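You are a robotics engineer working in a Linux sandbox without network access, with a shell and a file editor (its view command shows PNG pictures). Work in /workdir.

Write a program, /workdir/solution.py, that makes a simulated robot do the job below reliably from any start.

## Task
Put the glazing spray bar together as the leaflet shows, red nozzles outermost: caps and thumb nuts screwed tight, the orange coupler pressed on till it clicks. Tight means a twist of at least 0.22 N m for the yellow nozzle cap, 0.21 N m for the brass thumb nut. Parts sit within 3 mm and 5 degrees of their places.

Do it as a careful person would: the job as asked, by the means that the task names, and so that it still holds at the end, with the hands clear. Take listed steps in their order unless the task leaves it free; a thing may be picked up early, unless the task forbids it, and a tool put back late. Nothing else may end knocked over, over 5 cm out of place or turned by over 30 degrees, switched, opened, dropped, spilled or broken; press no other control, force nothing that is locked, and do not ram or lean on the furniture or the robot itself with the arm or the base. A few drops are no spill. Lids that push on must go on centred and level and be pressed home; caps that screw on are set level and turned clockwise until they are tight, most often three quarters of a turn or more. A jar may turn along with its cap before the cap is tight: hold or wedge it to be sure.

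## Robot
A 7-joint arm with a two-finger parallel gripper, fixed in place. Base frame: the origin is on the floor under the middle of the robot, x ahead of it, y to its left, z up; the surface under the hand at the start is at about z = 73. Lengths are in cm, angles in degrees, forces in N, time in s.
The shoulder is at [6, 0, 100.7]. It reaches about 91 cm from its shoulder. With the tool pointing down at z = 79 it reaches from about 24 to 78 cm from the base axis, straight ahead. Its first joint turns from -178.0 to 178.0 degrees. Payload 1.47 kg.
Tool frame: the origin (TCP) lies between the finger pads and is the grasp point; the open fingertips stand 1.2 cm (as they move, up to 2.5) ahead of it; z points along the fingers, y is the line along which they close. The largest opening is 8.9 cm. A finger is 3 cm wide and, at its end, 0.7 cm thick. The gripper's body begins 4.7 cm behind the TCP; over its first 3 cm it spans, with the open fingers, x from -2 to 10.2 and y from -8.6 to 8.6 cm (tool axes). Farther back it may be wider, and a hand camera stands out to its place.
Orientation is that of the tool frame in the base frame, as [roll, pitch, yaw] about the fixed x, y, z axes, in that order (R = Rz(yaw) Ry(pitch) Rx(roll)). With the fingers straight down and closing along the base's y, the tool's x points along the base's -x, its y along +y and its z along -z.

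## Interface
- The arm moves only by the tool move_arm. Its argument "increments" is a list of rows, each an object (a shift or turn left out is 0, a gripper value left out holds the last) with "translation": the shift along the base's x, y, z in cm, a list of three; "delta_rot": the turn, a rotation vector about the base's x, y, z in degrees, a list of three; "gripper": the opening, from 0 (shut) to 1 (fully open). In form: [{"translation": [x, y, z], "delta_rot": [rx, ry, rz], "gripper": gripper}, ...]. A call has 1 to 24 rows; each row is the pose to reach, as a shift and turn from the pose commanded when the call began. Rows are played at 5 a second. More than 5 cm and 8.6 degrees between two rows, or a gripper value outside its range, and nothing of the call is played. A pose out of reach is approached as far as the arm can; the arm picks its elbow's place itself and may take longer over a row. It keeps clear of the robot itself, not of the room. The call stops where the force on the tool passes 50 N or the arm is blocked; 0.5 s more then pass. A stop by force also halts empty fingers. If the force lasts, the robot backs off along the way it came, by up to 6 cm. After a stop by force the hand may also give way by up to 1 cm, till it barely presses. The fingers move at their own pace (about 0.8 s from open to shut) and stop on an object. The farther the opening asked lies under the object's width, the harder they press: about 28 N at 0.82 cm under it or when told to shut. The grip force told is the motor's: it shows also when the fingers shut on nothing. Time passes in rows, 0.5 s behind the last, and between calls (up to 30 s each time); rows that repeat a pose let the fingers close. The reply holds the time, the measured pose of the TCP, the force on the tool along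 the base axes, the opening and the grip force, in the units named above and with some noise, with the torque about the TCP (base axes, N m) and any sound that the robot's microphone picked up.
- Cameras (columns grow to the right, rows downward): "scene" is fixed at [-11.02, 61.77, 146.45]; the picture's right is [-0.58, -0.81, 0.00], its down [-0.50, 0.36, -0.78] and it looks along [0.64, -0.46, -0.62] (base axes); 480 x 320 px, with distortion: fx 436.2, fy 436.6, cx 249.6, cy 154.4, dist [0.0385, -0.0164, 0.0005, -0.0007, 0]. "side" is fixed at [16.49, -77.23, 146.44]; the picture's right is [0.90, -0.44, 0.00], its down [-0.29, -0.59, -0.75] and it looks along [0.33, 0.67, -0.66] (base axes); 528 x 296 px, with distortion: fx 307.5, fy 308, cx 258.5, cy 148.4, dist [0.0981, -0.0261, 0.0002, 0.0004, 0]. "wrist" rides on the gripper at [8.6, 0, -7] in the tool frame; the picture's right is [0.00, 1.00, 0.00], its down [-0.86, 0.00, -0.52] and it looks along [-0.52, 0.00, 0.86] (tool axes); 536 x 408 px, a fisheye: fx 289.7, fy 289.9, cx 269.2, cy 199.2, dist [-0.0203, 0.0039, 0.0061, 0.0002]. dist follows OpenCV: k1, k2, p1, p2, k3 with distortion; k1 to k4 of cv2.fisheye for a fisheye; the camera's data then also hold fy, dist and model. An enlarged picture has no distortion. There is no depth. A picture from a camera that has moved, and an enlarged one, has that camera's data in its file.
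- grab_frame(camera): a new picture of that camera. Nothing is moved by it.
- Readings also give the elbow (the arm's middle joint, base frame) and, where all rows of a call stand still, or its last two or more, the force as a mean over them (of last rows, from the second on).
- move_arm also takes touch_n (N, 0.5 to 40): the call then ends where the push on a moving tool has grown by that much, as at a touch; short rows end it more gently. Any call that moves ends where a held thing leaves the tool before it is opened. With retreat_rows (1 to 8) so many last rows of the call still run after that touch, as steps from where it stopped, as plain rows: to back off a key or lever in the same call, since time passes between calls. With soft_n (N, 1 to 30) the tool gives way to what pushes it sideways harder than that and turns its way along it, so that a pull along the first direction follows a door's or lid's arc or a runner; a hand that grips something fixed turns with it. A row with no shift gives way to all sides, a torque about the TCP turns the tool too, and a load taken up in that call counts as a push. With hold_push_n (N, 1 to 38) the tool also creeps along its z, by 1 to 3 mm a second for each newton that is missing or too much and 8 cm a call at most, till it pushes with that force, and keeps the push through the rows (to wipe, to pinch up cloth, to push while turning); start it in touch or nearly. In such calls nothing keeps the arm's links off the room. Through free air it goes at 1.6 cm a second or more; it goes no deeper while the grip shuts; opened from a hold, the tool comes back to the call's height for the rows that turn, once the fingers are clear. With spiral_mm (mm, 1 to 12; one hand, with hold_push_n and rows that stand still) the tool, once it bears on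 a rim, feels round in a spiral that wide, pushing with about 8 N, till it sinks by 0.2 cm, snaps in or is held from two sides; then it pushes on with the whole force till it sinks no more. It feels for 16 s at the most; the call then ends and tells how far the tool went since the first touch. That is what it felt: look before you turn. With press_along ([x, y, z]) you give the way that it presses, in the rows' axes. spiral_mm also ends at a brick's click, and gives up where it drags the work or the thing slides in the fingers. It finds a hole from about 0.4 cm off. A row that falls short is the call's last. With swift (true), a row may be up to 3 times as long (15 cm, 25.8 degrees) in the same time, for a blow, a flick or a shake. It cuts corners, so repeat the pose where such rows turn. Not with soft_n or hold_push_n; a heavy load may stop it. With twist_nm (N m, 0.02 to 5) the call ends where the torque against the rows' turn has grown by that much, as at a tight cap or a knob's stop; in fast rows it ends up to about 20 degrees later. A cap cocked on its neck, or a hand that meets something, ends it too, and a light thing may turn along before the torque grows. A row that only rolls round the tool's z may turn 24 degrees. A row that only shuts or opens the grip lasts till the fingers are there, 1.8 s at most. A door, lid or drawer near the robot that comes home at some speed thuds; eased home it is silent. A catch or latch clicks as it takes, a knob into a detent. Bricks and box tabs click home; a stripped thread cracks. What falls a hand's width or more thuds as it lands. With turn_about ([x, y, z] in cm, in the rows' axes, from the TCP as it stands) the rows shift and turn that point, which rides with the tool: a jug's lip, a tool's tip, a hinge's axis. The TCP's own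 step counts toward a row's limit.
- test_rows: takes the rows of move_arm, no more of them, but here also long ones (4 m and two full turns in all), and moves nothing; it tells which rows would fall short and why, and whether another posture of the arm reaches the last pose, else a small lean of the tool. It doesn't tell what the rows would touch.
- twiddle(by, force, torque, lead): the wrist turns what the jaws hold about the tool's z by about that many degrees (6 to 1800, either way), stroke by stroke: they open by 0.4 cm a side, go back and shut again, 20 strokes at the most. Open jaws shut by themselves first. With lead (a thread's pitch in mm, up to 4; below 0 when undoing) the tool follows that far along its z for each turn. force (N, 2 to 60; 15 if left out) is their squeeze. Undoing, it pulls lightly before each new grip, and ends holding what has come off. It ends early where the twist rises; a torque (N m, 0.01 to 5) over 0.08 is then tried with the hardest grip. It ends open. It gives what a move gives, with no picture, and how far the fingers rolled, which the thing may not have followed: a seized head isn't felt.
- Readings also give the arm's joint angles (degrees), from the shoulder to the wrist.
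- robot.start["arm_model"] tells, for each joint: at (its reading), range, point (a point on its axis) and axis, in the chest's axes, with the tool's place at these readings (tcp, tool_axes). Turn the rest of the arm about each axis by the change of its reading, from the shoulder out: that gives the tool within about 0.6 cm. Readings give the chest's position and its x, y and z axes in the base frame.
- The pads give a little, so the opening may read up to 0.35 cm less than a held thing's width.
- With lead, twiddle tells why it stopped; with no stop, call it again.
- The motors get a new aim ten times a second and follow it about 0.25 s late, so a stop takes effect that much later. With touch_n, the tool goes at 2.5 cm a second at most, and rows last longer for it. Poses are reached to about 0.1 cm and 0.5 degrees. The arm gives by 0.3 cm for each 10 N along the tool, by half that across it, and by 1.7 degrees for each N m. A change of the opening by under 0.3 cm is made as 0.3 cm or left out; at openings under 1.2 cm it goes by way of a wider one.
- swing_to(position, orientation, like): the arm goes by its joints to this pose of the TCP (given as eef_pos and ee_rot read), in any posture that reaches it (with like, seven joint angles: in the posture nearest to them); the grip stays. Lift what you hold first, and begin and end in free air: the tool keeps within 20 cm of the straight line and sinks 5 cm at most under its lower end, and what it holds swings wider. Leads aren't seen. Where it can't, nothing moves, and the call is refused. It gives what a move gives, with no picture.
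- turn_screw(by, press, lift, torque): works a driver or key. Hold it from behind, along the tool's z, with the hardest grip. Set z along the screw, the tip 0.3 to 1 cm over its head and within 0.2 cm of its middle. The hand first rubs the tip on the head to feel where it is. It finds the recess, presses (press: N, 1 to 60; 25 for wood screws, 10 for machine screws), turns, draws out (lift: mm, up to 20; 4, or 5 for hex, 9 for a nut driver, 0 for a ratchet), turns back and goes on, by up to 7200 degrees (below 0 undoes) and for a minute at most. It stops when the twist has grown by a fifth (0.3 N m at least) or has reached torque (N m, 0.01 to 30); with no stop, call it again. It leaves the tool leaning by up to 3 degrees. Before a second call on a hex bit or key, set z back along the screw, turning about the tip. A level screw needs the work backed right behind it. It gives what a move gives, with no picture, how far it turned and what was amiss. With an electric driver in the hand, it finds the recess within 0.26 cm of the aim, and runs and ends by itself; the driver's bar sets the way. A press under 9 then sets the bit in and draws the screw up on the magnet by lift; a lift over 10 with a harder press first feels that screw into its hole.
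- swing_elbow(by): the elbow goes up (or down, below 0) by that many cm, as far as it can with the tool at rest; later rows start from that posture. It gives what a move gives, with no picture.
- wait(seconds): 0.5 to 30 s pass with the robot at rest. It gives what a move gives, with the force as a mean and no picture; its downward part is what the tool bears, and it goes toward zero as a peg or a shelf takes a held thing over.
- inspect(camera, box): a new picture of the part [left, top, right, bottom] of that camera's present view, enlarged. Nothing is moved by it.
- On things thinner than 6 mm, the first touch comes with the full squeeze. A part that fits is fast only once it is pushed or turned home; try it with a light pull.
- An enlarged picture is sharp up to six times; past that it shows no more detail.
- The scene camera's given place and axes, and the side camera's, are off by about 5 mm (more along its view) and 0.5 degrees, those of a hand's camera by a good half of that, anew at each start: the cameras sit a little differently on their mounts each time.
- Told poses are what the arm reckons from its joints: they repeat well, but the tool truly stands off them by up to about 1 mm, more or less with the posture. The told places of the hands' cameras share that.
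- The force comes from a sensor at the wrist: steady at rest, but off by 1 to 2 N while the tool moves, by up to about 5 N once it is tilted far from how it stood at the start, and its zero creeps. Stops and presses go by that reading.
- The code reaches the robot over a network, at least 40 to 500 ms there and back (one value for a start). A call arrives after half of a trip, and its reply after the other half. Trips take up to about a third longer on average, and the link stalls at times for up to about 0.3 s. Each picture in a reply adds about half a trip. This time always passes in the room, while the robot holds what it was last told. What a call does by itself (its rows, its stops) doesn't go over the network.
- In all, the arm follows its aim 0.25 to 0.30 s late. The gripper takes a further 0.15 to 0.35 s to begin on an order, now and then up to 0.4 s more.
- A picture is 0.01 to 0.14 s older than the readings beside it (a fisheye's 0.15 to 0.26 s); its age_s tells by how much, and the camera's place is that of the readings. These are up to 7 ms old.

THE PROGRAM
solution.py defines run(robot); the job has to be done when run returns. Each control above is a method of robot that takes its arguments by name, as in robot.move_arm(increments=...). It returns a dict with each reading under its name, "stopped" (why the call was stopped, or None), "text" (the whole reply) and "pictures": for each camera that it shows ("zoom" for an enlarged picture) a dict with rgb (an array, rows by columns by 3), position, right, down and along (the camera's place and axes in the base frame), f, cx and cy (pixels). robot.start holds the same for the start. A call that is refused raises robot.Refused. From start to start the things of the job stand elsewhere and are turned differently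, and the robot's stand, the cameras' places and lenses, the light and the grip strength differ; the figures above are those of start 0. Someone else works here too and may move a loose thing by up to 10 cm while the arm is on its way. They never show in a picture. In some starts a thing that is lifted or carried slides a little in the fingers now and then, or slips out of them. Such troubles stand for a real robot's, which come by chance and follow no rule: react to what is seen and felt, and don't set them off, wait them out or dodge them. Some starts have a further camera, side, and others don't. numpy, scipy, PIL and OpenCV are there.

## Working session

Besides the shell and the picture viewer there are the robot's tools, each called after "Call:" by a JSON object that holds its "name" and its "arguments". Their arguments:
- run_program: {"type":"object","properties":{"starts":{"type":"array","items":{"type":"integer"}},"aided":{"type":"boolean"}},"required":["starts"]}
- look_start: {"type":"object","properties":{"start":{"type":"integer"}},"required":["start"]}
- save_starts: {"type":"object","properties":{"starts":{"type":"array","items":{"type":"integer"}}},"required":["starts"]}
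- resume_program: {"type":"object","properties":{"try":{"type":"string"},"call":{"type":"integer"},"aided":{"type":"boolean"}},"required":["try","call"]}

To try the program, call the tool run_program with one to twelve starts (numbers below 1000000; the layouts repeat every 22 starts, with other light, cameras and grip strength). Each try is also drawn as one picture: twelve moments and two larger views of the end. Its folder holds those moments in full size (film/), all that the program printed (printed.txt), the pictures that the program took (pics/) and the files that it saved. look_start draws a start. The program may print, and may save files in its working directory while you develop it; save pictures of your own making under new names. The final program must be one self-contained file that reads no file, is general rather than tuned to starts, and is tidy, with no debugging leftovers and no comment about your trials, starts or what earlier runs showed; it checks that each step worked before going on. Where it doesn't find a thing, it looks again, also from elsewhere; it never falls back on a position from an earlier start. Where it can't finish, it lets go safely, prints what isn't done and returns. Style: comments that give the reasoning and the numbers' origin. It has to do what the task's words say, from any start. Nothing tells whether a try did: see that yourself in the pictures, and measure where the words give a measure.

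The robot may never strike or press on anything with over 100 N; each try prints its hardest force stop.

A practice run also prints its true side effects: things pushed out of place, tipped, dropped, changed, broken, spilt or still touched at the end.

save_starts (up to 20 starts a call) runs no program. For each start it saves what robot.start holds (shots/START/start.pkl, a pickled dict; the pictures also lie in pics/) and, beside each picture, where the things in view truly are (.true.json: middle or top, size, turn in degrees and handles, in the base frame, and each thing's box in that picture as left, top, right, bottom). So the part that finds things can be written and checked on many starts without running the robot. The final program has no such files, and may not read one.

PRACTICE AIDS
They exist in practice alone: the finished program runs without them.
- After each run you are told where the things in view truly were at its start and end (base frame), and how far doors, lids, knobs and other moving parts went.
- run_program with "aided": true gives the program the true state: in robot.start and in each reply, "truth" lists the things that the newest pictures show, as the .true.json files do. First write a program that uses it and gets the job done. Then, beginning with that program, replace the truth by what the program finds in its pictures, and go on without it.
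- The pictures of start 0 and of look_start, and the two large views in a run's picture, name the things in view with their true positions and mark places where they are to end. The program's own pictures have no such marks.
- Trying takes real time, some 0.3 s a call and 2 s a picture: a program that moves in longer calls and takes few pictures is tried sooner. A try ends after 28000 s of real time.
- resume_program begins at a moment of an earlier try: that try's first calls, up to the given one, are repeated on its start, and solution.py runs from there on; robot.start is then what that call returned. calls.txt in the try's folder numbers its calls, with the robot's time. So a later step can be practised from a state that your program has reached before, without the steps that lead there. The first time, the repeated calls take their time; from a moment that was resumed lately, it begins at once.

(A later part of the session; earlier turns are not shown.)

```bash
cd /workdir && cat src/s0_head.py src/s1_math.py src/s2_shapes.py src/s2b_parts.py
```

```text
"""Puts the glazing spray bar together in the leaflet's order."""

from contextlib import suppress
from copy import copy
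from functools import cached_property
from itertools import chain, product

import cv2
import numpy as np
from scipy.ndimage import gaussian_filter, maximum_filter
from scipy.optimize import least_squares
from scipy.sparse.csgraph import shortest_path
from scipy.spatial.transform import Rotation


# ---------------------------------------------------------------- small maths

UP = np.array([0.0, 0.0, 1.0])


def unit(v):
    return v / max(np.linalg.norm(v), 1e-12)


def wrap(angle):
    return (angle + 180.0) % 360.0 - 180.0


def heading(v):
    return np.degrees(np.arctan2(v[1], v[0]))


def level(angle):
    """The horizontal unit vector with this heading."""
    return np.array([np.cos(np.radians(angle)), np.sin(np.radians(angle)), 0.0])


def turn(vector):
    """Rotation matrix of a rotation vector in degrees."""
    return cv2.Rodrigues(np.radians(np.asarray(vector, float)))[0]


def turn_vector(matrix):
    return Rotation.from_matrix(matrix).as_rotvec(degrees=True)


def angle_between(a, b):
    return np.degrees(np.arctan2(np.linalg.norm(np.cross(a, b)), np.dot(a, b)))


def swing(a, b):
    """The least rotation that takes direction a to direction b."""
    axis = np.cross(a, b)
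    if np.linalg.norm(axis) < 1e-9:
        axis = np.cross(a, [0.6, 0.8, 0.0])
    return turn(unit(axis) * angle_between(a, b))


def across(a, b):
    """Horizontal distance."""
    return float(np.hypot(a[0] - b[0], a[1] - b[1]))


class Pose:
    """A frame: origin p and axes R. A part's z runs up its axis from its foot."""

    def __init__(self, p, R=None):
        self.p = np.array(p, float)
        self.R = np.eye(3) if R is None else np.array(R, float)

    def __mul__(self, other):
        return Pose(self.p + self.R @ other.p, self.R @ other.R)

    def inverse(self):
        return Pose(-self.R.T @ self.p, self.R.T)

    def outer(self, points):
        return np.asarray(points, float) @ self.R.T + self.p

    def inner(self, points):
        return (np.asarray(points, float) - self.p) @ self.R

    def shifted(self, by):
        return Pose(self.p + by, self.R)

    def at(self, height):
        return self.p + height * self.axis

    @property
    def axis(self):
        return self.R[:, 2]

    @property
    def tilt(self):
        return angle_between(self.axis, UP)

    @property
    def yaw(self):
        return heading(self.R[:, 0])


def turn_between(a, b):
    return np.linalg.norm(turn_vector(a.R @ b.R.T))


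def pivot(a, b):
    """The upright line, as its x and y, about which pose a turns into pose b."""
    spin = (b.R @ a.R.T)[:2, :2]
    return np.linalg.solve(np.eye(2) - spin, b.p[:2] - spin @ a.p[:2])


def flat(p, yaw=0.0):
    return Pose(p, turn(UP * yaw))


def hand_axes(yaw, lean=0.0):
    """Fingers down, camera towards heading yaw. lean > 0 tips the camera's side down."""
    return turn(UP * yaw) @ np.diag([1.0, -1.0, -1.0]) @ turn([0.0, -lean, 0.0])


# ---------------------------------------------------------------- shapes

def circle(radius, height, centre=(0.0, 0.0), start=0.0, end=360.0):
    """Points and tangents along a level arc."""
    count = max(6, int((end - start) / 360 * (24 + 30 * radius)))
    t = np.radians(start + (end - start) * (np.arange(count) + 0.5) / count)
    c, s = np.cos(t), np.sin(t)
    return (np.c_[centre[0] + radius * c, centre[1] + radius * s, 0 * t + height],
            np.c_[-s, c, 0 * t])


def segment(a, b, pitch=0.14):
    """Points and tangents along a straight edge."""
    a, b = np.array(a, float), np.array(b, float)
    count = max(2, int(np.linalg.norm(b - a) / pitch))
    t = (np.arange(count)[:, None] + 0.5) / count
    return a + t * (b - a), np.tile(unit(b - a), (count, 1))


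def joined(pieces):
    return np.vstack([p[0] for p in pieces]), np.vstack([p[1] for p in pieces])


class Turned:
    """A turned part. section is its outline as (radius, height) corners, going up the
    outside and down the bore; a corner with a third entry shows no clean edge."""

    CELL = 0.01

    def __init__(self, section, more=()):
        self.section = np.array([c[:2] for c in section], float)
        self.radius, self.height = self.section.max(0)
        self.rims = joined([circle(*c) for c in section if len(c) == 2] + list(more))
        self.walls = [(a, b) for a, b in zip(self.section, self.section[1:]) if b[1] - a[1] > 0.25]
        self.skin = np.array([radius * level(angle) + height * UP
                              for a, b in zip(self.section, self.section[1:])
                              for radius, height in np.linspace(a, b, int(np.linalg.norm(b - a) / 0.3) + 2)
                              for angle in range(0, 360, 12)])
        self.corner = np.array([0.0, self.section[:, 1].min()])
        cells = np.round((self.section - self.corner) / self.CELL).astype(np.int32)
        body = cv2.fillPoly(np.zeros(cells.max(0)[::-1] + 3, np.uint8), [cells], 1)
        self.body = cv2.erode(body, np.ones((5, 5), np.uint8))

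    def edges(self, eye):
        """The rims, and the lines where the walls turn away from the eye."""
        pieces = [self.rims]
        for (r0, h0), (r1, h1) in self.walls:
            cosine = (r0 + (r1 - r0) / (h1 - h0) * (eye[2] - h0)) / (np.hypot(*eye[:2]) + 1e-9)
            if abs(cosine) < 0.9:
                for sign in (-1, 1):
                    out = level(heading(eye) + sign * np.degrees(np.arccos(cosine)))
                    pieces.append(segment(r0 * out + h0 * UP, r1 * out + h1 * UP))
        return joined(pieces)

    def hides(self, points, eye):
        way = eye - points
        way /= np.linalg.norm(way, axis=1, keepdims=True)
        steps = np.r_[0.04:0.4:0.04, 0.4:9.0:0.12]
        path = points[:, None] + way[:, None] * steps[None, :, None]
        places = np.dstack([np.hypot(path[..., 0], path[..., 1]), path[..., 2]])
        return sample(self.body, (places - self.corner) / self.CELL, True).any(1)


# ---------------------------------------------------------------- the parts

# All sizes are in cm, measured on the parts in enlarged pictures.
DULL = "no clean edge"
STUD_SPAN = 6.08
PORTS_ALONG = (8.47, 14.97, 21.47, 27.97)
HOUSING_TOP, PORT_TOP, STUD_TOP = 6.1, 6.95, 7.65


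def diamond(height):
    """The outline of the cover's plate, with its two holes."""
    hub, tip = 2.7, 1.14
    slant = np.degrees(np.arccos((hub - tip) / STUD_SPAN))
    pieces = []
    for yaw in (90.0, 270.0):
        end = STUD_SPAN * level(yaw)
        pieces += [circle(0.467, height, end), circle(tip, height, end, yaw - slant, yaw + slant),
                   circle(hub, height, start=yaw + slant, end=yaw + 180 - slant)]
        pieces += [segment(hub * out + height * UP, end + tip * out + height * UP)
                   for out in (level(yaw - slant), level(yaw + slant))]
    return pieces


def nozzle(height):
    return Turned([(0.45, 0), (0.45, 0.61, DULL), (1.013, 0.61), (1.013, 0.91), (0.653, 0.91),
                   (0.653, height - 0.16, DULL), (0.497, height), (0.15, height), (0.15, 0, DULL)])


class Kind:
    """A sort of part.

    Upright it is held at radius girth, with the fingertips at height tips over its foot.
    Toppled it is held by its widest band, which lies between the two heights of band.
    rests are the tilts at which it can lie on the table. On its seat it is known by mark.
    """

    def __init__(self, name, colour, section, girth, tips, band, rests):
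        self.name, self.colour, self.shape = name, colour, section
        self.girth, self.tips, self.band, self.rests = girth, tips, band, rests
        self.mark, self.height, self.radius = section, section.height, section.radius

    def foot_height(self, tilt):
        """How high its foot's middle is over the ground that it lies on with this tilt."""
        return (self.shape.section @ [abs(np.sin(np.radians(tilt))), -np.cos(np.radians(tilt))]).max()


FILTER = Kind("white filter", "grey", Turned(
    [(1.505, 0), (1.505, 2.83, DULL), (1.552, 2.83), (1.552, 3.25), (1.45, 3.35), (1.19, 3.35),
     (1.19, 0.2, DULL), (0, 0.2, DULL), (0, 0, DULL)]), 1.55, 2.1, (1.0, 3.3), (0, 89, 180))
STRAINER = Kind("blue strainer", "blue", Turned(
    [(0.655, 0), (0.655, 1.78, DULL), (1.014, 1.78), (1.014, 2.63), (0.964, 2.68), (0.65, 2.68),
     (0.55, 2.58), (0.55, 0.2, DULL), (0, 0.2, DULL), (0, 0, DULL)]),
    1.01, 2.0, (1.8, 2.65), (0, 79, 90, 180))
RED = Kind("red nozzle", "red", nozzle(2.1), 0.65, 1.1, (0.6, 0.9), (0, 43, 109, 180))
GREEN = Kind("green nozzle", "green", nozzle(2.37), 0.65, 1.1, (0.6, 0.9), (0, 43, 105, 180))
CAP = Kind("yellow cap", "yellow", Turned(
    [(1.697, 0), (1.697, 2.35, DULL), (1.498, 2.73), (0.748, 2.73), (0.748, 2.32),
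     (1.2, 2.32, DULL), (1.2, 0)]), 1.75, 0.7, (0.3, 2.3), (0, 90, 180))
BOSS = [(2.04, 0, DULL), (2.04, 0.5, DULL), (2.04, 1.8, DULL), (1.855, 1.98), (0.69, 1.98, DULL),
        (0.69, 3.2, DULL), (0.55, 3.38), (0.427, 3.38), (0.427, 0, DULL)]
COVER = Kind("cover", "grey", Turned(BOSS, diamond(0.5)), 2.04, 0.75, (0.5, 1.8), (0,))
# The bar's flange has the outline of the cover's plate; there, only the boss tells of the cover.
COVER.mark = Turned(BOSS)
NUT = Kind("brass nut", "yellow", Turned(
    [(0.9, 0, DULL), (0.9, 0.63, DULL), (1.47, 0.63), (1.47, 1.72, DULL), (1.39, 1.8),
     (0.485, 1.8), (0.485, 0)]), 1.47, 0.5, (0.6, 1.7), (0, 45, 90, 180))
# Held by its barbs, the coupler has the fingertips over its shoulder, where they can push.
COUPLER = Kind("orange coupler", "orange", Turned(
    [(1.25, 0), (1.3, 0.05, DULL), (1.3, 1.9, DULL), (1.1, 2.2), (0.56, 2.2), (0.56, 2.63, DULL),
     (0.66, 2.63), (0.56, 3.13, DULL), (0.66, 3.13), (0.56, 3.63, DULL), (0.66, 3.63), (0.49, 4.2),
     (0.35, 4.2), (0.35, 2, DULL), (0.74, 2, DULL), (0.74, 0.1), (0.84, 0)]),
    0.66, 2.4, (0.3, 1.9), (0, 90))

# The openings and studs of the bar, each with its origin in its top face.
HOUSING = Turned([(2.137, 0), (1.929, 0), (1.64, 0), (1.64, -0.01, DULL)])
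PORT = Turned([(1.15, -1.2, DULL), (1.15, -0.2, DULL), (1.034, 0), (0.84, 0), (0.75, -0.125),
               (0.75, -1.2, DULL)])
STUD = Turned([(0.4, -0.9, DULL), (0.4, -0.12, DULL), (0.295, 0), (0, 0, DULL), (0, -0.9, DULL)])


class Seat:
    """Where one part goes, in the bar's frame.

    home is the height of its foot when it is in place, thread how far screwing draws it
    down. The hand aims at the shape mark, which has its origin at the given height. under
    is the seat whose part this one covers.
    """

    def __init__(self, kind, x, y, home, mark, height, under=None, thread=0.0):
        self.kind, self.under, self.thread = kind, under, thread
        self.home, self.mark, self.mark_at = Pose([x, y, home]), mark, Pose([x, y, height])
        self.mouth = max(height + mark.height, under.home.p[2] + under.kind.height if under else 0)
        self.fastens = bool(thread) or kind is COUPLER
        self.begun = self.fast = self.done = False
        self.port_error = np.zeros(3)


def leaflet_steps():
    """The seats in the leaflet's order. The strainer's head rests on the port, the nozzle's
    flange on the strainer, and the cap on that flange."""
    strainer_at = PORT_TOP - 1.78
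    nozzle_at = strainer_at + STRAINER.height - 0.61
    cap_at = nozzle_at + 0.91 - 2.32
    cover_at = HOUSING_TOP + 0.05
    sieve = Seat(FILTER, 0, 0, HOUSING_TOP - 1.62, HOUSING, HOUSING_TOP)
    strainers = [Seat(STRAINER, x, 0, strainer_at, PORT, PORT_TOP) for x in PORTS_ALONG]
    nozzles = [Seat(kind, x, 0, nozzle_at, STRAINER.shape, strainer_at, under)
               for kind, x, under in zip((RED, GREEN, GREEN, RED), PORTS_ALONG, strainers)]
    caps = [Seat(CAP, x, 0, cap_at, under.kind.shape, nozzle_at, under, 0.53)
            for x, under in zip(PORTS_ALONG, nozzles)]
    cover = Seat(COVER, 0, 0, cover_at, HOUSING, HOUSING_TOP, sieve)
    nuts = [Seat(NUT, 0, y, HOUSING_TOP + 0.56, STUD, STUD_TOP, thread=0.6)
            for y in (-STUD_SPAN, STUD_SPAN)]
    coupler = Seat(COUPLER, 0, 0, HOUSING_TOP + 1.98, COVER.mark, cover_at, cover)
    return [sieve, *strainers, *nozzles, *caps, cover, *nuts, coupler]
```

```bash
cd /workdir && cat src/s3_view.py src/s5_kin.py src/s6_room.py
```

```text
# ---------------------------------------------------------------- pictures

def sample(image, uv, nearest=False):
    """The image's values at pixel places uv (any leading shape); zero outside."""
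    points = uv.reshape(-1, 2).astype(np.float32)
    count = len(points)
    grid = np.pad(points, ((0, -count % 1024), (0, 0))).reshape(-1, 1024, 2)
    out = cv2.remap(image, grid, None, cv2.INTER_NEAREST if nearest else cv2.INTER_LINEAR)
    return out.reshape((-1,) + image.shape[2:])[:count].reshape(uv.shape[:-1] + image.shape[2:])


class View:
    """One picture with its camera, whose pose is the told one unless a better is given."""

    def __init__(self, picture, camera=None):
        self.rgb = np.asarray(picture["rgb"])
        self.size = np.array(self.rgb.shape[1::-1])
        axes = np.array([picture["right"], picture["down"], picture["along"]], float).T
        left, _, right = np.linalg.svd(axes)
        self.camera = camera or Pose(picture["position"], left @ right)
        self.f = np.array([picture["f"], picture.get("fy", picture["f"])], float)
        self.centre = np.array([picture["cx"], picture["cy"]], float)
        self.dist = np.array(picture.get("dist", np.zeros(5)), float)
        self.fisheye = picture.get("model") == "fisheye"

    def shrunk(self, factor):
        """The same picture, smaller, for a coarse search."""
        small = copy(self)
        small.__dict__.pop("smooth", None)
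        small.__dict__.pop("edge_field", None)
        small.rgb = cv2.resize(self.rgb, None, fx=factor, fy=factor, interpolation=cv2.INTER_AREA)
        small.size = np.array(small.rgb.shape[1::-1])
        small.f, small.centre = self.f * factor, (self.centre + 0.5) * factor - 0.5
        return small

    def bend(self, r):
        """Radial distortion factor; the tangential terms are worth under 0.3 px."""
        k = self.dist if self.fisheye else self.dist[[0, 1, 4]]
        return 1.0 + sum(c * r ** (2 * i + 2) for i, c in enumerate(k))

    def project(self, points):
        v = self.camera.inner(points)
        off = np.maximum(np.hypot(v[..., 0], v[..., 1]), 1e-9)
        if self.fisheye:
            r = np.minimum(np.arctan2(off, v[..., 2]), 1.5)
        else:
            r = np.minimum(off / np.maximum(v[..., 2], 1e-6), 1.5 if self.dist.any() else 50.0)
        return v[..., :2] * (r * self.bend(r) / off)[..., None] * self.f + self.centre

    def ray(self, uv):
        v = (np.asarray(uv, float) - self.centre) / self.f
        bent = r = max(np.linalg.norm(v), 1e-9)
        for _ in range(6):
            r = bent / self.bend(r)
        angle = r if self.fisheye else np.arctan(r)
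        return self.camera.R @ np.append(v / bent * np.sin(angle), np.cos(angle))

    def on_level(self, uv, z):
        d = self.ray(uv)
        return self.camera.p + d * (z - self.camera.p[2]) / min(d[2], -1e-3)

    def holds(self, uv, margin=0.0):
        return ((uv >= margin) & (uv <= self.size - 1 - margin)).all(-1)

    def scale(self, point):
        """Pixels per cm at this point."""
        return self.f[0] / np.linalg.norm(point - self.camera.p)

    @cached_property
    def smooth(self):
        """The colours with the grain blurred; the offset keeps ratios tame in the dark."""
        return cv2.GaussianBlur(self.rgb.astype(np.float32), (0, 0), 1.1) + 20.0

    @cached_property
    def edge_field(self):
        """Each pixel's edge direction as a doubled angle, its length 0 to 1 by contrast."""
        soft = cv2.GaussianBlur(np.log(self.smooth), (0, 0), 1.3)
        gx, gy = cv2.Sobel(soft, -1, 1, 0) / 8, cv2.Sobel(soft, -1, 0, 1) / 8
        field = np.dstack([(gx * gx - gy * gy).sum(2), (2 * gx * gy).sum(2)])
        return field / (np.linalg.norm(field, axis=2, keepdims=True) + FAINT_EDGE ** 2)


# ---------------------------------------------------------------- fitting a shape to edges

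# A step of about 8 % in brightness, spread by the blur, has this slope in log colour per
# pixel. It is some three times what the grain gives.
FAINT_EDGE = 0.02


def visible_edges(view, shape, pose, screens):
    """The shape's edge points that the camera can see, in its own frame, with their tangents."""
    eye = pose.inner(view.camera.p)
    points, tangents = shape.edges(eye)
    world = pose.outer(points)
    seen = view.holds(view.project(world), 4) & ~shape.hides(points, eye)
    for other, where in screens:
        seen &= ~other.hides(where.inner(world), where.inner(view.camera.p))
    return points[seen], tangents[seen]


def drawn(view, pose, points, tangents):
    uv = view.project(pose.outer(points))
    step = view.project(pose.outer(points + 0.01 * tangents)) - uv
    step /= np.linalg.norm(step, axis=1, keepdims=True) + 1e-12
    return uv, np.c_[step[:, 1], -step[:, 0]]


def nearest_edges(view, uv, normals, reach):
    """How far along each normal the best edge lies, and its strength."""
    steps = np.arange(-reach - 1.0, reach + 1.01, 0.5)
    line = uv[:, None] + normals[:, None] * steps[None, :, None]
    side = 1.5 * normals[:, None, ::-1] * [1, -1]
    tones = sum(sample(view.smooth, line + k * side) for k in (-1, 0, 1))
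    tones /= tones.mean(1, keepdims=True) + 1.0
    slope = np.linalg.norm(tones[:, 2:] - tones[:, :-2], axis=2) * view.holds(line[:, 1:-1], 2)
    peak = (slope[:, 1:-1] >= slope[:, :-2]) & (slope[:, 1:-1] > slope[:, 2:])
    merit = peak * np.sqrt(slope[:, 1:-1]) * np.exp(-0.5 * (steps[2:-2] / (0.7 * reach)) ** 2)
    row, best = np.arange(len(uv)), merit.argmax(1) + 1
    a, b, c = slope[row, best - 1], slope[row, best], slope[row, best + 1]
    offset = steps[best + 1] + 0.25 * (a - c) / np.minimum(a - 2 * b + c, -1e-9)
    found = merit.max(1) > 0
    return np.where(found, offset, reach), b * found


def slide(view, shape, pose, reach, screens=(), keep=UP):
    """Shift the pose square to keep, by up to reach cm in the picture, onto the best edges."""
    points, tangents = visible_edges(view, shape, pose, screens)
    if len(points) < 12:
        return pose, 0.0
    thin = slice(None, None, len(points) // 130 + 1)
    uv, n = drawn(view, pose, points[thin], tangents[thin])
    doubled = np.c_[n[:, 0] ** 2 - n[:, 1] ** 2, 2 * n[:, 0] * n[:, 1]].astype(np.float32)
    middle = pose.outer(points.mean(0))
    span = np.arange(0.0, reach * view.scale(middle) + 1.0, 2.5)
    span = np.r_[-span[:0:-1], span]
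    shifts = np.stack(np.meshgrid(span, span), -1).reshape(-1, 2)
    merit = np.einsum("spk,pk->s", sample(view.edge_field, uv + shifts[:, None], True), doubled)
    d = view.ray(view.project(middle) + shifts[merit.argmax()])
    moved = view.camera.p + d * ((middle - view.camera.p) @ keep) / (d @ keep)
    return pose.shifted(moved - middle), merit.max() / len(uv)


def refine(view, shape, pose, spread, prior=None, axes=None, screens=(), reaches=(7, 5, 3, 2, 2)):
    """Least-squares fit of the pose to the picture's edges.

    spread tells how far the pose may be from prior: three shifts (cm) and three turns
    (degrees) along axes. Returns the pose and the share of its edges that the picture confirms.
    """
    prior = prior or pose
    axes = np.eye(3) if axes is None else axes
    firmness = 1.0 / np.maximum(np.array(spread, float), 1e-4) ** 2
    for reach in reaches:
        points, tangents = visible_edges(view, shape, pose, screens)
        if len(points) < 12:
            return pose, 0.0
        uv, normals = drawn(view, pose, points, tangents)
        offset, strength = nearest_edges(view, uv, normals, reach)
        goal = uv + normals * offset[:, None]
        trust = strength ** 2 / (strength ** 2 + FAINT_EDGE ** 2)
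        for _ in range(3):
            world = pose.outer(points)
            uv = view.project(world)
            miss = ((goal - uv) * normals).sum(1)
            moves = [np.broadcast_to(a, world.shape) for a in axes.T]
            moves += [np.radians(np.cross(a, world - pose.p)) for a in axes.T]
            J = np.stack([((view.project(world + 1e-3 * m) - uv) * normals).sum(1) * 1e3
                          for m in moves], 1)
            # Neighbouring points err alike, so the outline counts as 16 readings of 0.3 px.
            weight = trust / (1 + (miss / (0.3 * reach)) ** 2) ** 2 * 16 / len(uv) / 0.3 ** 2
            gone = np.r_[(pose.p - prior.p) @ axes, turn_vector(pose.R @ prior.R.T) @ axes]
            step = np.linalg.solve(J.T @ (J * weight[:, None]) + np.diag(firmness),
                                   J.T @ (weight * miss) - firmness * gone)
            pose = Pose(pose.p + axes @ step[:3], turn(axes @ step[3:]) @ pose.R)
    return pose, float(np.mean(trust * np.exp(-0.5 * (miss / 1.2) ** 2)))


def fit(view, shape, guess, reach, rise=0.15, tilt=0.5, screens=()):
    """Find the shape within reach cm of the guess, its height and tilt about as guessed."""
    pose, _ = slide(view, shape, guess, reach, screens)
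    return refine(view, shape, pose, [2, 2, rise, tilt, tilt, 0], screens=screens)


# ---------------------------------------------------------------- the arm's geometry

class Kinematics:
    """The arm as robot.start["arm_model"] gives it."""

    def __init__(self, start):
        model = start["arm_model"]
        chest = Pose(start["chest position"], np.array(start["chest axes"], float).T)
        self.at = np.array(model["at"], float)
        self.limits = np.array(model["range"], float)
        self.points = chest.outer(model["point"])
        self.axes = np.array([chest.R @ unit(np.array(a, float)) for a in model["axis"]])
        self.tool = chest * Pose(model["tcp"], Rotation.from_matrix(
            np.array(model["tool_axes"], float).T).as_matrix())
        self.shoulder = self.points[1]
        self.stretch = (np.linalg.norm(self.points[3] - self.shoulder)
                        + np.linalg.norm(self.points[5] - self.points[3]))

    def forward(self, joints):
        """The tool's pose, and each joint's point and axis."""
        moved, points, axes = Pose(np.zeros(3)), [], []
        for point, axis, by in zip(self.points, self.axes, joints - self.at):
            points.append(moved.outer(point))
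            axes.append(moved.R @ axis)
            R = turn(axis * by)
            moved = moved * Pose(point - R @ point, R)
        return moved * self.tool, np.array(points), np.array(axes)

    def bearing(self, point):
        return heading(point - self.shoulder)

    def roll(self, pose):
        """The camera's heading from straight outward. Joint 7 ends near +-175 of this."""
        return wrap(heading(swing(pose.axis, -UP) @ pose.R[:, 0]) - self.bearing(pose.p))

    def solve(self, pose, spare=10.0):
        """Joints for this pose with the elbow straight up, or None.

        Holding joint 3 at zero keeps the elbow high over the table, and makes the arm's
        small errors repeat. spare (degrees) is left at each joint's end for later steps.
        """
        free = [0, 1, 3, 4, 5, 6]
        joints = np.array([self.bearing(pose.p), 20.0, 0.0, 100.0, 0.0, 60.0, -self.roll(pose)])
        for _ in range(25):
            tool, points, axes = self.forward(joints)
            miss = np.r_[pose.p - tool.p, 20 * np.radians(turn_vector(pose.R @ tool.R.T))]
            if np.linalg.norm(miss) < 0.03:
                inside = np.minimum(joints - self.limits[:, 0], self.limits[:, 1] - joints)
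                bent = np.linalg.norm(points[5] - self.shoulder) < self.stretch - 0.6
                fine = inside[6] > spare and inside.min() > 4 and abs(joints[4]) < 110
                return joints if fine and bent else None
            J = np.c_[np.cross(axes, tool.p - points), 20 * axes][free].T
            step = np.degrees(np.linalg.solve(J.T @ J + 0.5 * np.eye(6), J.T @ miss))
            joints[free] += step * min(1.0, 25.0 / np.abs(step).max())
        return None


# ---------------------------------------------------------------- keeping clear

def fingertip(opening):
    """How far the fingertips stand ahead of the TCP; measured by touching a table."""
    return float(np.interp(opening, [0, 1.2, 2, 3.5, 5, 7, 8.9],
                           [2.40, 2.48, 2.49, 2.44, 2.24, 1.82, 1.18]))


def lattice(x, y, z, pitch):
    spans = [np.linspace(a, b, int(np.ceil((b - a) / pitch - 0.01)) + 1) for a, b in (x, y, z)]
    return np.stack(np.meshgrid(*spans), -1).reshape(-1, 3)


# The hand as points in the tool frame, from the robot's description and from pictures of it.
# A finger's points count from the middle of its tip's inner edge.
FINGER = np.vstack([lattice((-1.5, 1.5), (0, 0.7), (-1.3, 0), 0.75),
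                    lattice((-1.5, 1.5), (0, 1.35), (-4.5, -1.4), 0.8),
                    lattice((-0.9, 0.9), (0.5, 3.2), (-6.2, -4.6), 1.8),
                    lattice((-0.9, 0.9), (1.0, 5.1), (-10, -6.3), 2.0)])
PALM = np.vstack([lattice((-2.8, 2.8), (-5, 5), (-8.7, -4.7), 2.0),
                  lattice((-5.5, 3.7), (-5, 5), (-16, -8.7), 2.5),
                  lattice((7.3, 10.6), (-1.5, 1.5), (-10.5, -4.7), 1.7),
                  lattice((4.5, 9), (-1.3, 1.3), (-13.5, -10.5), 3.0)])
ARM_RADIUS = 6.0
FULL_OPENING = 8.9


def finger_points(opening):
    finger = FINGER + [0.0, opening / 2, fingertip(opening)]
    return [finger, finger * [1, -1, 1]]


def hand_points(opening):
    return np.vstack(finger_points(opening) + [PALM])


def slab(frame, middle, half, rounding=0.0):
    """A solid as one row: a box in this frame, grown sideways by the radius rounding."""
    return np.r_[frame.outer(middle), frame.R.ravel(), half, rounding]


def post(frame, x, y, radius, top, foot=0.0):
    return slab(frame, [x, y, (foot + top) / 2], [0, 0, (top - foot) / 2], radius)


def corners(solid):
    """Points that span a solid."""
    box = lattice(*((-half, half) for half in solid[12:15]), 8.0)
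    rim = np.array([solid[15] * level(angle) for angle in range(0, 360, 30)])
    return Pose(solid[:3], solid[3:12].reshape(3, 3)).outer((box[:, None] + rim).reshape(-1, 3))


def distances(points, solids):
    """Each point's distance from the nearest solid; below zero inside one."""
    if not len(solids):
        return np.full(len(points), 99.0)
    S = np.array(solids)
    q = np.abs((points[None] - S[:, None, :3]) @ S[:, 3:12].reshape(-1, 3, 3)) - S[:, None, 12:15]

    def corner(a, b):
        return np.hypot(np.maximum(a, 0), np.maximum(b, 0)) + np.minimum(np.maximum(a, b), 0)

    return corner(corner(q[..., 0], q[..., 1]) - S[:, 15:], q[..., 2]).min(0)


# The leaflet is an A3 sheet that leans back; the tray holds small parts in eight holes.
LEAFLET_HALF, LEAFLET_DEPTH, LEAFLET_TOP = 21.0, 14.6, 26.2
LEAFLET_OUTLINE = lattice((0, 1), (-1, 1), (0, 1), 0.5) * [LEAFLET_DEPTH, LEAFLET_HALF, 0]
LEAFLET_OUTLINE = np.vstack([LEAFLET_OUTLINE * [1.25, 1, 1],
                             LEAFLET_OUTLINE + LEAFLET_OUTLINE[:, :1] * UP * LEAFLET_TOP / LEAFLET_DEPTH])
TRAY_TOP = 2.4


def tray_solids(frame):
    return [slab(frame, [0, 0, TRAY_TOP / 2], [9.5, 5.5, TRAY_TOP / 2])]


def plate_solids(frame, foot, top):
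    """The diamond that is both the bar's flange and the cover's plate."""
    middle, half = [0, 0, (foot + top) / 2], (top - foot) / 2
    return [slab(frame, middle, [0, length, half], width)
            for length, width in ((STUD_SPAN, 1.15), (3.4, 1.85), (1.4, 2.4), (0, 2.7))]


def bar_solids(frame):
    """The bar's frame lies under the housing, with x towards the ports."""
    return ([slab(frame, [15.4, 0, 2.25], [15.4, 1.8, 2.25]), post(frame, 0, 0, 2.45, HOUSING_TOP)]
            + [slab(frame, [x, 0, 0.62], [1.15, 5.4, 0.62]) for x in (0.0, 29.07)]
            + plate_solids(frame, 5.3, HOUSING_TOP)
            + [post(frame, x, 0, 1.17, PORT_TOP) for x in PORTS_ALONG]
            + [post(frame, 0, y, 0.4, STUD_TOP, 5.3) for y in (-STUD_SPAN, STUD_SPAN)])


class Part:
    """A part, where it is believed to be: from afar at first, and exactly once it is examined."""

    def __init__(self, kind, pose, examined=True):
        self.kind, self.pose, self.examined = kind, pose, examined

    @property
    def middle(self):
        return self.pose.at(self.kind.height / 2)

    @property
    def skin(self):
        return self.pose.outer(self.kind.shape.skin)

    def solids(self):
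        if self.kind is COVER:
            return plate_solids(self.pose, 0, 0.5) + [post(self.pose, 0, 0, COVER.radius, COVER.height)]
        if self.examined:
            return [post(self.pose, 0, 0, self.kind.radius, self.kind.height)]
        # From afar its place is good to 0.4 cm, and it may be lying on its side.
        return [post(self.pose, 0, 0, max(self.kind.radius, self.kind.height / 2) + 0.4, self.kind.height)]


class Room:
    """What stands where. The frames of table, leaflet, tray and bar lie in the table's top."""

    def __init__(self, shoulder):
        self.shoulder = shoulder
        self.table = self.table_half = self.tone = self.leaflet = self.tray = self.bar = None
        self.loose, self.seats = [], leaflet_steps()

    @property
    def z(self):
        return self.table.p[2]

    @property
    def fitted(self):
        return [Part(seat.kind, self.bar * seat.home) for seat in self.seats if seat.done and self.bar]

    def note(self, part):
        """Put a loose part first in line. It replaces the patches that it made when seen from afar."""
        size = max(part.kind.height / 2, part.kind.radius) + 1.0

        def same(other):
            if other.examined:
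                return across(other.middle, part.middle) < 1.0
            alike = other.kind.colour in (part.kind.colour, "grey")
            return across(other.middle, part.middle) < (size if alike else size - 0.7)

        self.loose = [part] + [other for other in self.loose if not same(other)]

    def forget_fitted(self):
        """What shows on a filled seat is no loose part."""
        self.loose = [part for part in self.loose if all(
            across(part.middle, other.middle) > 2.2 or part.kind.colour != other.kind.colour
            for other in self.fitted)]

    def on_table(self, points, margin=0.0):
        return (np.abs(self.table.inner(points)[..., :2]) < self.table_half - margin).all(-1)

    def tall_solids(self):
        """The walls that may stand behind and beside the table, and the leaflet on its stand."""
        x, y = self.table_half
        solids = [slab(self.table, [x + 1, 0, 0], [5, 200, 200]),
                  slab(self.table, [0, y + 13, 0], [200, 5, 200]),
                  slab(self.table, [0, -y - 13, 0], [200, 5, 200])]
        if self.leaflet:
            slope = np.degrees(np.arctan2(LEAFLET_DEPTH, LEAFLET_TOP))
            sheet = self.leaflet * Pose(np.zeros(3), turn([0, slope, 0]))
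            length = np.hypot(LEAFLET_DEPTH, LEAFLET_TOP)
            solids.append(slab(sheet, [9.5, 0, length / 2], [10, LEAFLET_HALF + 0.7, length / 2 + 1]))
        return solids

    def low_solids(self):
        return (tray_solids(self.tray) if self.tray else []) + (bar_solids(self.bar) if self.bar else [])

    def in_sight(self, point, eye):
        """Whether the view of a part at this point passes the bar and what is on it by 6 mm."""
        ray = point + np.arange(2.0, 10.0, 0.5)[:, None] * unit(eye - point)
        others = [solid for part in self.fitted if across(part.middle, point) > 1 for solid in part.solids()]
        return distances(ray, self.low_solids() + others).min() > 0.6

    def support(self, place, under=9.0):
        """How high over the table the tray or the bar is at this place, if under this height."""
        tops = [solid[2] + solid[14] - self.z for solid in self.low_solids()
                if distances(np.array([[place[0], place[1], solid[2]]]), [solid]) < 0]
        return max((round(top, 2) for top in tops if top < under), default=0.0)

    def guess(self, kind, place):
        """A part that is taken to stand on whatever is under this place."""
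        ground = self.support(place, place[2] - self.z + 1.5)
        return Part(kind, Pose(np.append(place[:2], self.z + ground)), False)

    def solids(self, but=()):
        """Everything but the table's top and the given parts. The robot's own column is one."""
        solids = self.tall_solids() + self.low_solids()
        solids.append(post(Pose(self.shoulder), 0, 0, 8.0, 8.0, -40.0))
        return solids + [s for part in self.loose + self.fitted if part not in but for s in part.solids()]
```

```bash
cd /workdir && cat src/s6b_survey.py src/s6c_examine.py src/s7_arm.py
```

```text
# ---------------------------------------------------------------- finding things from above

# Colours are told in the plane of log(red/green) and log(blue/green), counted from the table's
# own colour, which cancels the light's and the camera's cast. Each has a range of directions
# (degrees) and of distances; mixing with the table at a rim changes only the distance.
COLOURS = {"table": (-180, 180, 0.0, 0.17), "grey": (-5, 55, 0.2, 0.7), "red": (-16, 11, 0.85, 9),
           "orange": (-44, -18, 0.75, 9), "yellow": (-85, -44, 0.4, 9),
           "green": (-178, -115, 0.25, 9), "blue": (65, 140, 0.3, 9)}


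def log_colours(view):
    return np.log(cv2.GaussianBlur(view.rgb.astype(np.float32), (0, 0), 0.8) + 6.0)


def table_tone(views):
    """The log colour of the green table, which is the largest green thing in any wide picture."""
    greens = []
    for view in views:
        hue, saturation, value = cv2.split(cv2.cvtColor(view.rgb, cv2.COLOR_RGB2HSV))
        greens.append(log_colours(view)[(hue > 48) & (hue < 92) & (saturation > 35) & (value > 35)])
    greens = np.vstack(greens)
    return np.median(greens, 0) if len(greens) > 200 else np.zeros(3, np.float32)


def colour_masks(view, tone):
    d = log_colours(view) - tone
    red, blue = d[..., 0] - d[..., 1], d[..., 2] - d[..., 1]
    direction, distance = np.degrees(np.arctan2(blue, red)), np.hypot(red, blue)
    lit = d.max(2) > -1.1
    masks = {name: lit & (direction >= a) & (direction <= b) & (distance >= near) & (distance < far)
             for name, (a, b, near, far) in COLOURS.items()}
    # Brass that mirrors the lamp is burnt out to a pale yellow.
    glare = (view.rgb[..., 1] > 190) & (blue < 0.02) & (red > 0.2) & (red < 0.75)
    masks["yellow"] |= glare
    masks["grey"] &= ~glare
    return masks


def find_table(views, z, robot_at):
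    """The table as a frame in its middle, x pointing away from the robot, and its half sizes."""
    cell = 0.8
    span = np.arange(-130.0, 130.0, cell)
    grid = np.dstack(np.meshgrid(span, span) + (np.full((len(span),) * 2, z),))
    green = np.zeros(grid.shape[:2], np.uint8)
    for view in views:
        mask = colour_masks(view, table_tone([view]))["table"]
        green |= sample(mask.astype(np.uint8), view.project(grid), True)
    green = cv2.morphologyEx(green, cv2.MORPH_OPEN, np.ones((7, 7), np.uint8))
    # The bar and the leaflet can cut the green in two; gaps of up to 17 cm are bridged.
    green = cv2.morphologyEx(green, cv2.MORPH_CLOSE, cv2.getStructuringElement(cv2.MORPH_ELLIPSE, (21, 21)),
                             borderType=cv2.BORDER_CONSTANT, borderValue=0)
    count, labels, stats, _ = cv2.connectedComponentsWithStats(green)
    if count < 2:
        return None, None
    cells = cv2.findNonZero((labels == 1 + stats[1:, 4].argmax()).astype(np.uint8))
    middle, sides, angle = cv2.minAreaRect(cells)
    middle = np.append(span[0] + cell * np.array(middle), z)
    yaw = angle + (0 if sides[0] < sides[1] else 90)
    yaw += 0 if level(yaw) @ (middle - robot_at) > 0 else 180
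    return flat(middle, yaw), cell * np.array(sorted(sides)) / 2


def covered(view, clouds, margin):
    """The pixels that these convex clouds of points cover, and margin pixels round them."""
    mask = np.zeros(view.size[::-1], np.uint8)
    for points in clouds:
        cv2.fillConvexPoly(mask, cv2.convexHull(view.project(points).round().astype(np.int32)), 1)
    return cv2.dilate(mask, np.ones((2 * margin + 1,) * 2, np.uint8)) > 0


class Chart:
    """Level slices through the air over the table. Each cell holds the share of the pictures
    that show each colour there; only on a thing's own surface do they all agree.

    sights are pairs of a view and the tool's pose. Fingers, palm (the picture's lowest
    seventh) and leaflet are left out, and the grey of the known solids.
    """

    CELL = 0.35
    LEVELS = 0.5 + 0.95 * np.arange(11)

    def __init__(self, room, sights, known=(), leaflet=None):
        self.room = room
        x, y = (np.arange(-half, half, self.CELL) for half in room.table_half)
        self.grid = room.table.outer(np.dstack(np.meshgrid(x, y) + (np.zeros((len(y), len(x))),)))
        votes = np.zeros((len(self.LEVELS), len(y), len(x), len(COLOURS) + 1), np.float32)
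        for view, tool in sights:
            masks = colour_masks(view, room.tone)
            masks["grey"] &= ~covered(view, [corners(solid) for solid in known], 4)
            counts = ~covered(view, [tool.outer(finger) for finger in finger_points(FULL_OPENING)], 8)
            counts[int(0.85 * len(counts)):] = False
            if leaflet:
                counts &= ~covered(view, [leaflet.outer(LEAFLET_OUTLINE)], 0)
            layers = (np.dstack([*masks.values(), counts]) & counts[..., None]).astype(np.uint8)
            for slice_votes, height in zip(votes, self.LEVELS):
                points = self.grid + height * UP
                # Pictures from straight above count most: they are sharpest and hide least.
                way = points - view.camera.p
                weight = (way[..., 2] ** 2 / (way ** 2).sum(2)) ** 3
                slice_votes += sample(layers, view.project(points), True) * weight[..., None]
        self.shares = {name: votes[..., i] / (votes[..., -1] + 0.01) for i, name in enumerate(COLOURS)}
        self.things = (votes[..., -1] - votes[..., 0]) / (votes[..., -1] + 0.01)

    def slice_at(self, height):
        return int(np.abs(self.LEVELS - height).argmin())

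    def match(self, layer, template, size, yaws, margin=0.0):
        """The frame, at least margin from the table's edges, in which the template fits best, and
        by how much its inside beats its surroundings. template(points) gives (height, inside,
        surroundings) for each slice."""
        span = np.arange(-int(size / self.CELL), int(size / self.CELL) + 1) * self.CELL
        points = np.dstack(np.meshgrid(span, span) + (np.zeros((len(span),) * 2),))
        slices = [(layer[self.slice_at(height)], (inside / inside.sum() - around / around.sum()).astype(np.float32))
                  for height, inside, around in template(points)]
        best, allowed = (-1.0, None), self.room.on_table(self.grid, margin)
        for yaw in yaws:
            spin = cv2.getRotationMatrix2D((len(span) // 2,) * 2, -yaw, 1.0)
            merit = allowed * sum(cv2.filter2D(image, -1, cv2.warpAffine(kernel, spin, kernel.shape),
                                               borderType=cv2.BORDER_CONSTANT) for image, kernel in slices)
            if merit.max() / len(slices) > best[0]:
                place = self.grid[np.unravel_index(merit.argmax(), merit.shape)]
                best = merit.max() / len(slices), flat(place, self.room.table.yaw + yaw)
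        return best

    def match_solids(self, layer, solids, heights, size, yaws, margin):
        def template(points):
            for height in heights:
                tops = distances((points + (height - 0.2) * UP).reshape(-1, 3), solids) < 0
                inside = tops.reshape(points.shape[:2])
                away = cv2.distanceTransform((~inside).astype(np.uint8), cv2.DIST_L2, 3) * self.CELL
                yield height, inside, (away > 0.3) & (away < 1.8)

        return self.match(layer, template, size, yaws, margin)

    def leaflet(self):
        """Only the sheet's lower edge and the ends of it are sharp on the chart."""
        def template(points):
            x, y = points[..., 0], np.abs(points[..., 1])
            inside = (x > 0) & (x < 4) & (y < LEAFLET_HALF)
            yield 0.5, inside, (np.abs(x) < 3) & (y < LEAFLET_HALF + 5) & ~inside

        return self.match(self.shares["grey"], template, 27, np.arange(-70, 71, 2))

    def bar(self):
        middle = Pose([-14.0, 0, 0])
        solids = bar_solids(middle) + [solid for seat in self.room.seats if seat.done
                                       for solid in Part(seat.kind, middle * seat.home).solids()]
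        merit, frame = self.match_solids(self.things, solids, (4.3, HOUSING_TOP), 20, np.arange(0, 360, 2), 6)
        return merit, frame * middle

    def tray(self):
        return self.match_solids(self.shares["grey"], tray_solids(Pose(np.zeros(3))), (TRAY_TOP,), 14,
                                 np.arange(0, 180, 3), 4)

    def cover(self):
        return self.match_solids(self.shares["grey"], plate_solids(Pose(np.zeros(3)), 0, 0.5), (0.5,), 10,
                                 np.arange(0, 180, 4), 2)

    def spots(self):
        """(merit, kind, place) of each patch that may be a loose part, the plainest first."""
        room, found = self.room, []
        for kind in (FILTER, STRAINER, RED, GREEN, CAP, COUPLER):
            inner, outer = (gaussian_filter(self.shares[kind.colour], (0, width, width))
                            for width in np.array([0.6, 1.8]) * kind.radius / self.CELL)
            # The rims of other things look grey too, so grey has to stand out more.
            merit = inner - 2 * outer if kind is FILTER else inner - outer
            for i, row, column in np.argwhere((merit == maximum_filter(merit, (1, 5, 5))) & (merit > 0.12)):
                place = self.grid[row, column] + self.LEVELS[i] * UP
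                borne = self.LEVELS[i] < room.support(place) + 3.5
                # Along the table's edge the floor makes faint patches.
                plain = merit[i, row, column] > 0.3 or room.on_table(place, 2.5)
                if borne and plain and distances(place[None], room.tall_solids()) > 0:
                    found.append((merit[i, row, column], kind, place))
        kept = []
        for merit, kind, place in sorted(found, key=lambda spot: -spot[0]):
            for more, sort, other in kept:
                # A patch also shows, fainter, aslant over and under the part.
                aslant = abs(place[2] - other[2]) if kind is sort and merit < 0.8 * more else 0.0
                if across(place, other) < (2.0 + aslant if kind in (sort, FILTER) else 1.5):
                    break
            else:
                kept.append((merit, kind, place))
        return kept


# ---------------------------------------------------------------- a close look at one part

def colour_share(view, masks, kind, pose):
    """How much of the part's widest band has the part's colour in the picture."""
    band = circle(0.85 * kind.radius, kind.band[1] - 0.15)[0]
    if kind is COVER:
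        band = segment([0, -5, 0.5], [0, 5, 0.5])[0]
    return sample(masks[kind.colour].astype(np.uint8), view.project(pose.outer(band)), True).mean()


def patch_middle(view, mask, part):
    """The middle of the patch of colour nearest to where the part is believed to be."""
    uv, pixels = view.project(part.middle), np.argwhere(mask)[:, ::-1]
    size = (max(part.kind.radius, part.kind.height / 2) + 0.8) * view.scale(part.middle)
    for _ in range(4):
        near = pixels[np.linalg.norm(pixels - uv, axis=1) < size]
        uv = near.mean(0) if len(near) > 100 else uv
    return uv


def lies(kind, view, uv, ground):
    """The ways in which a part of this kind may lie on the ground with its middle at this pixel."""
    for tilt in kind.rests:
        for yaw in range(0, 360, 360 if tilt in (0, 180) else 15):
            axes = turn(UP * yaw) @ turn([0, tilt, 0])
            half = axes[:, 2] * kind.height / 2
            yield Pose(view.on_level(uv, ground + kind.foot_height(tilt) + half[2]) - half, axes)


def examine(view, part, room):
    """What the part is and how it lies: (merit, kind, pose)."""
    masks = colour_masks(view, room.tone)
    kinds = (CAP, NUT) if part.kind.colour == "yellow" else (part.kind,)
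    supports = {room.support(part.middle + off * level(angle)) for off in (0, 1) for angle in range(0, 360, 90)}
    small = view.shrunk(min(1.0, 20.0 / view.scale(part.middle)))

    def settle(kind, guess, picture, reaches):
        free = 0.6 if guess.p[2] > room.z + kind.foot_height(guess.tilt) + 0.4 else 0.15
        lying = 8 if 5 < guess.tilt < 175 or kind is COVER else 0
        pose, merit = refine(picture, kind.shape, guess, [2, 2, free, 4, 4, lying], reaches=reaches)
        return merit * min(1.0, 0.3 + 1.5 * colour_share(view, masks, kind, pose)), kind, pose

    def best(guesses, keep):
        slid = sorted(((*slide(small, kind.shape, guess, 1.7), kind) for kind, guess in guesses),
                      key=lambda found: -found[1])
        coarse = sorted((settle(kind, pose, small, (5, 3, 2)) for pose, _, kind in slid[:3 * keep]),
                        key=lambda found: -found[0])
        return max((settle(kind, pose, view, (7, 5, 3, 2, 2)) for _, kind, pose in coarse[:keep]),
                   key=lambda found: found[0])

    expected = best([(kind, part.pose) for kind in kinds], 2)
    if expected[0] > 0.72 or part.kind is COVER:
        return expected
    # The bar is as grey as the filter, and would draw its patch aside.
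    uv = view.project(part.middle) if part.kind is FILTER else patch_middle(view, masks[part.kind.colour], part)
    guesses = [(kind, pose) for kind in kinds for support in supports | {0.0}
               for pose in lies(kind, view, uv, room.z + support)]
    if max(supports) and part.kind in (STRAINER, RED, GREEN):
        # It may hang in a hole, by its head or flange.
        guesses.append((part.kind, Pose([*part.middle[:2], room.z + max(supports) - part.kind.band[0]])))
    other = best(guesses, 5)
    return other if other[0] > expected[0] + 0.03 else expected


# ---------------------------------------------------------------- driving the arm

class Setback(Exception):
    """A step didn't go as it should. The caller looks again and has another go."""


class NoWay(Setback):
    """The arm can't get to a pose, and hasn't moved into trouble."""


class Arm:
    """The robot's calls, with the newest readings kept at hand."""

    def __init__(self, robot, room, kinematics):
        self.robot, self.room, self.kinematics = robot, room, kinematics
        self.held = self.hold = self.held_width = None
        self.read(robot.start)
        self.lens = robot.start["pictures"]["wrist"]
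        self.mount = self.pose.inverse() * View(self.lens).camera

    def read(self, reply):
        self.pose = Pose(reply["eef_pos"], Rotation.from_euler("xyz", reply["ee_rot"], degrees=True).as_matrix())
        self.joints = np.array(reply["joint angles"], float)
        self.opening, self.squeeze = reply["grip_width"], reply["grip_force"]
        self.force = np.array(reply["force"], float)
        self.torque = np.array(reply["wrist_torque"], float)
        self.stopped, self.text = reply.get("stopped"), reply.get("text", "")
        self.still = False
        # The pads give by up to 0.35 cm; fingers that are closer than that have lost the part.
        if self.held and self.opening < self.held_width - 0.5:
            name, self.held = self.held.kind.name, None
            raise Setback(f"the {name} slipped out of the fingers")

    def rest(self):
        """The arm creeps on for a moment after a move, and pictures lag the readings."""
        if not self.still:
            self.read(self.robot.wait(seconds=0.5))
            self.still = True

    def frame(self):
        self.rest()
        picture = self.robot.grab_frame(camera="wrist")["pictures"]["wrist"]
        return View(picture, self.pose * self.mount)

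    def zoom(self, point, radius):
        """An enlarged picture that takes in this radius round the point."""
        self.rest()
        wide = View(self.lens, self.pose * self.mount)
        half = int(np.clip(radius * wide.scale(point), 42, 200))
        middle = np.clip(wide.project(point).round(), half, wide.size - half).astype(int)
        box = np.r_[middle - half, middle + half].tolist()
        return View(self.robot.inspect(camera="wrist", box=box)["pictures"]["zoom"], wide.camera)

    def sees(self, point, pose):
        return self.room.in_sight(point, (pose * self.mount).p)

    def rows(self, rows, **guards):
        self.read(self.robot.move_arm(increments=rows, **guards))

    def line(self, goal, step=2.0, **guards):
        """Straight to the goal; tells whether it got there without a stop."""
        shift, spin = goal.p - self.pose.p, turn_vector(goal.R @ self.pose.R.T)
        count = int(min(24, max(np.linalg.norm(shift) / step, np.linalg.norm(spin) / 6) + 1))
        self.rows([{"translation": (shift * share).tolist(), "delta_rot": (spin * share).tolist()}
                   for share in np.arange(1, count + 1) / count], **guards)
        return not self.stopped

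    def grip(self, opening):
        self.rows([{"gripper": float(np.clip(opening / FULL_OPENING, 0, 1))}] * 2)

    def open_to(self, opening):
        """The robot makes no change of under 3 mm."""
        if abs(self.opening - opening) > 0.25:
            self.grip(opening)

    def outline(self, opening):
        """Points of the hand and of what it holds, in the tool frame."""
        points = hand_points(opening)
        if self.held:
            kind = self.held.kind
            length = STUD_SPAN + 1.2 if kind is COVER else kind.radius
            box = lattice((-kind.radius, kind.radius), (-length, length), (0, kind.height), 1.3)
            points = np.vstack([points, self.hold.outer(box)])
        return points

    def links_gap(self, joints):
        """How far wrist and forearm keep from the table and from tall things."""
        tool, joint_at, _ = self.kinematics.forward(joints)
        links = np.vstack([np.linspace(tool.at(-19), joint_at[5], 3), np.linspace(joint_at[5], joint_at[3], 6)])
        return min(distances(links, self.room.tall_solids()).min(), links[:, 2].min() - self.room.z) - ARM_RADIUS

    def gap(self, joints, outline, solids):
        """How far the arm in this posture keeps from the solids and from the table."""
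        hand = self.kinematics.forward(joints)[0].outer(outline)
        return min(distances(hand, solids).min(), hand[:, 2].min() - self.room.z, self.links_gap(joints))

    def stations(self, pose):
        """Waypoints that lead from this pose up over the bar, and in from the leaflet."""
        bearing, reach = self.kinematics.bearing(pose.p), across(pose.p, self.kinematics.shoulder)
        straight = hand_axes(bearing + self.kinematics.roll(pose))
        for height, draw_in, axes in ((18, 0, pose.R), (22, 0, pose.R), (19, 9, pose.R),
                                      (22, 18, straight), (36, 14, straight)):
            place = self.kinematics.shoulder + level(bearing) * max(reach - draw_in, min(reach, 34))
            place[2] = self.room.z + height
            # A part that slips on the way has to land on the table.
            if not self.held or not draw_in or self.room.on_table(place, 4):
                yield Pose(place, axes)

    def route(self, goal, joints):
        """The shortest chain of waypoints whose joint moves keep clear."""
        solids, outline = self.room.solids(), self.outline(self.opening)
        nodes = [(self.pose, self.joints), (goal, joints)]
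        for pose in (*self.stations(self.pose), *self.stations(goal)):
            posture = self.kinematics.solve(pose, 3)
            if posture is not None:
                nodes.append((pose, posture))
        postures = np.array([node[1] for node in nodes])
        gaps = [self.gap(posture, outline, solids) for posture in postures[:2]] + [9] * len(nodes)
        # cm that the hand's far points go for a degree of each joint
        travel = (np.abs(postures[:, None] - postures) * [1.0, 1.0, 0.6, 0.8, 0.4, 0.5, 0.2]).max(2)
        cost, checked = travel + 8.0, set()
        while True:
            before = shortest_path(cost, return_predecessors=True, indices=0)[1]
            if before[1] < 0:
                return None
            stops = [1]
            while stops[0]:
                stops.insert(0, before[stops[0]])
            for a, b in zip(stops, stops[1:]):
                if (a, b) not in checked:
                    checked.add((a, b))
                    need = min(1.8, gaps[a] - 0.3, gaps[b] - 0.3)
                    way = np.linspace(postures[a], postures[b], int(travel[a, b] / 2) + 3)[1:]
                    if any(self.gap(posture, outline, solids) < need for posture in way):
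                        cost[a, b] = 0
                        break
            else:
                return [nodes[i] for i in stops[1:]]

    def travel(self, goal, leeway=0.0):
        """Through free air to the goal, where the arm has to keep this gap."""
        joints = self.kinematics.solve(goal, 3)
        fine = joints is not None and self.gap(joints, self.outline(self.opening), self.room.solids()) > leeway
        route = fine and self.route(goal, joints)
        if fine and not route and self.pose.tilt < 165:
            # Out of a deep lean the joints' way dips towards the table; a straight way doesn't.
            self.line(Pose(self.pose.p + 6 * UP, swing(self.pose.axis, -UP) @ self.pose.R), touch_n=8)
            route = self.route(goal, joints)
        if not route:
            raise NoWay("no free way for the arm")
        for pose, posture in route:
            try:
                self.swing_to(pose, posture)
            except NoWay:
                # The robot turns down a wide swing close over the table, but takes it in pieces.
                for piece in np.linspace(self.joints, posture, 5)[1:-1]:
                    self.swing_to(self.kinematics.forward(piece)[0], piece)
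                self.swing_to(pose, posture)

    def swing_to(self, pose, posture):
        angles = Rotation.from_matrix(pose.R).as_euler("xyz", degrees=True)
        try:
            self.read(self.robot.swing_to(position=pose.p.tolist(), orientation=angles.tolist(),
                                          like=posture.tolist()))
        except self.robot.Refused:
            raise NoWay("the arm refused a move") from None
        if np.linalg.norm(self.pose.p - pose.p) > 1.0:
            raise Setback("the arm was stopped on its way")
```

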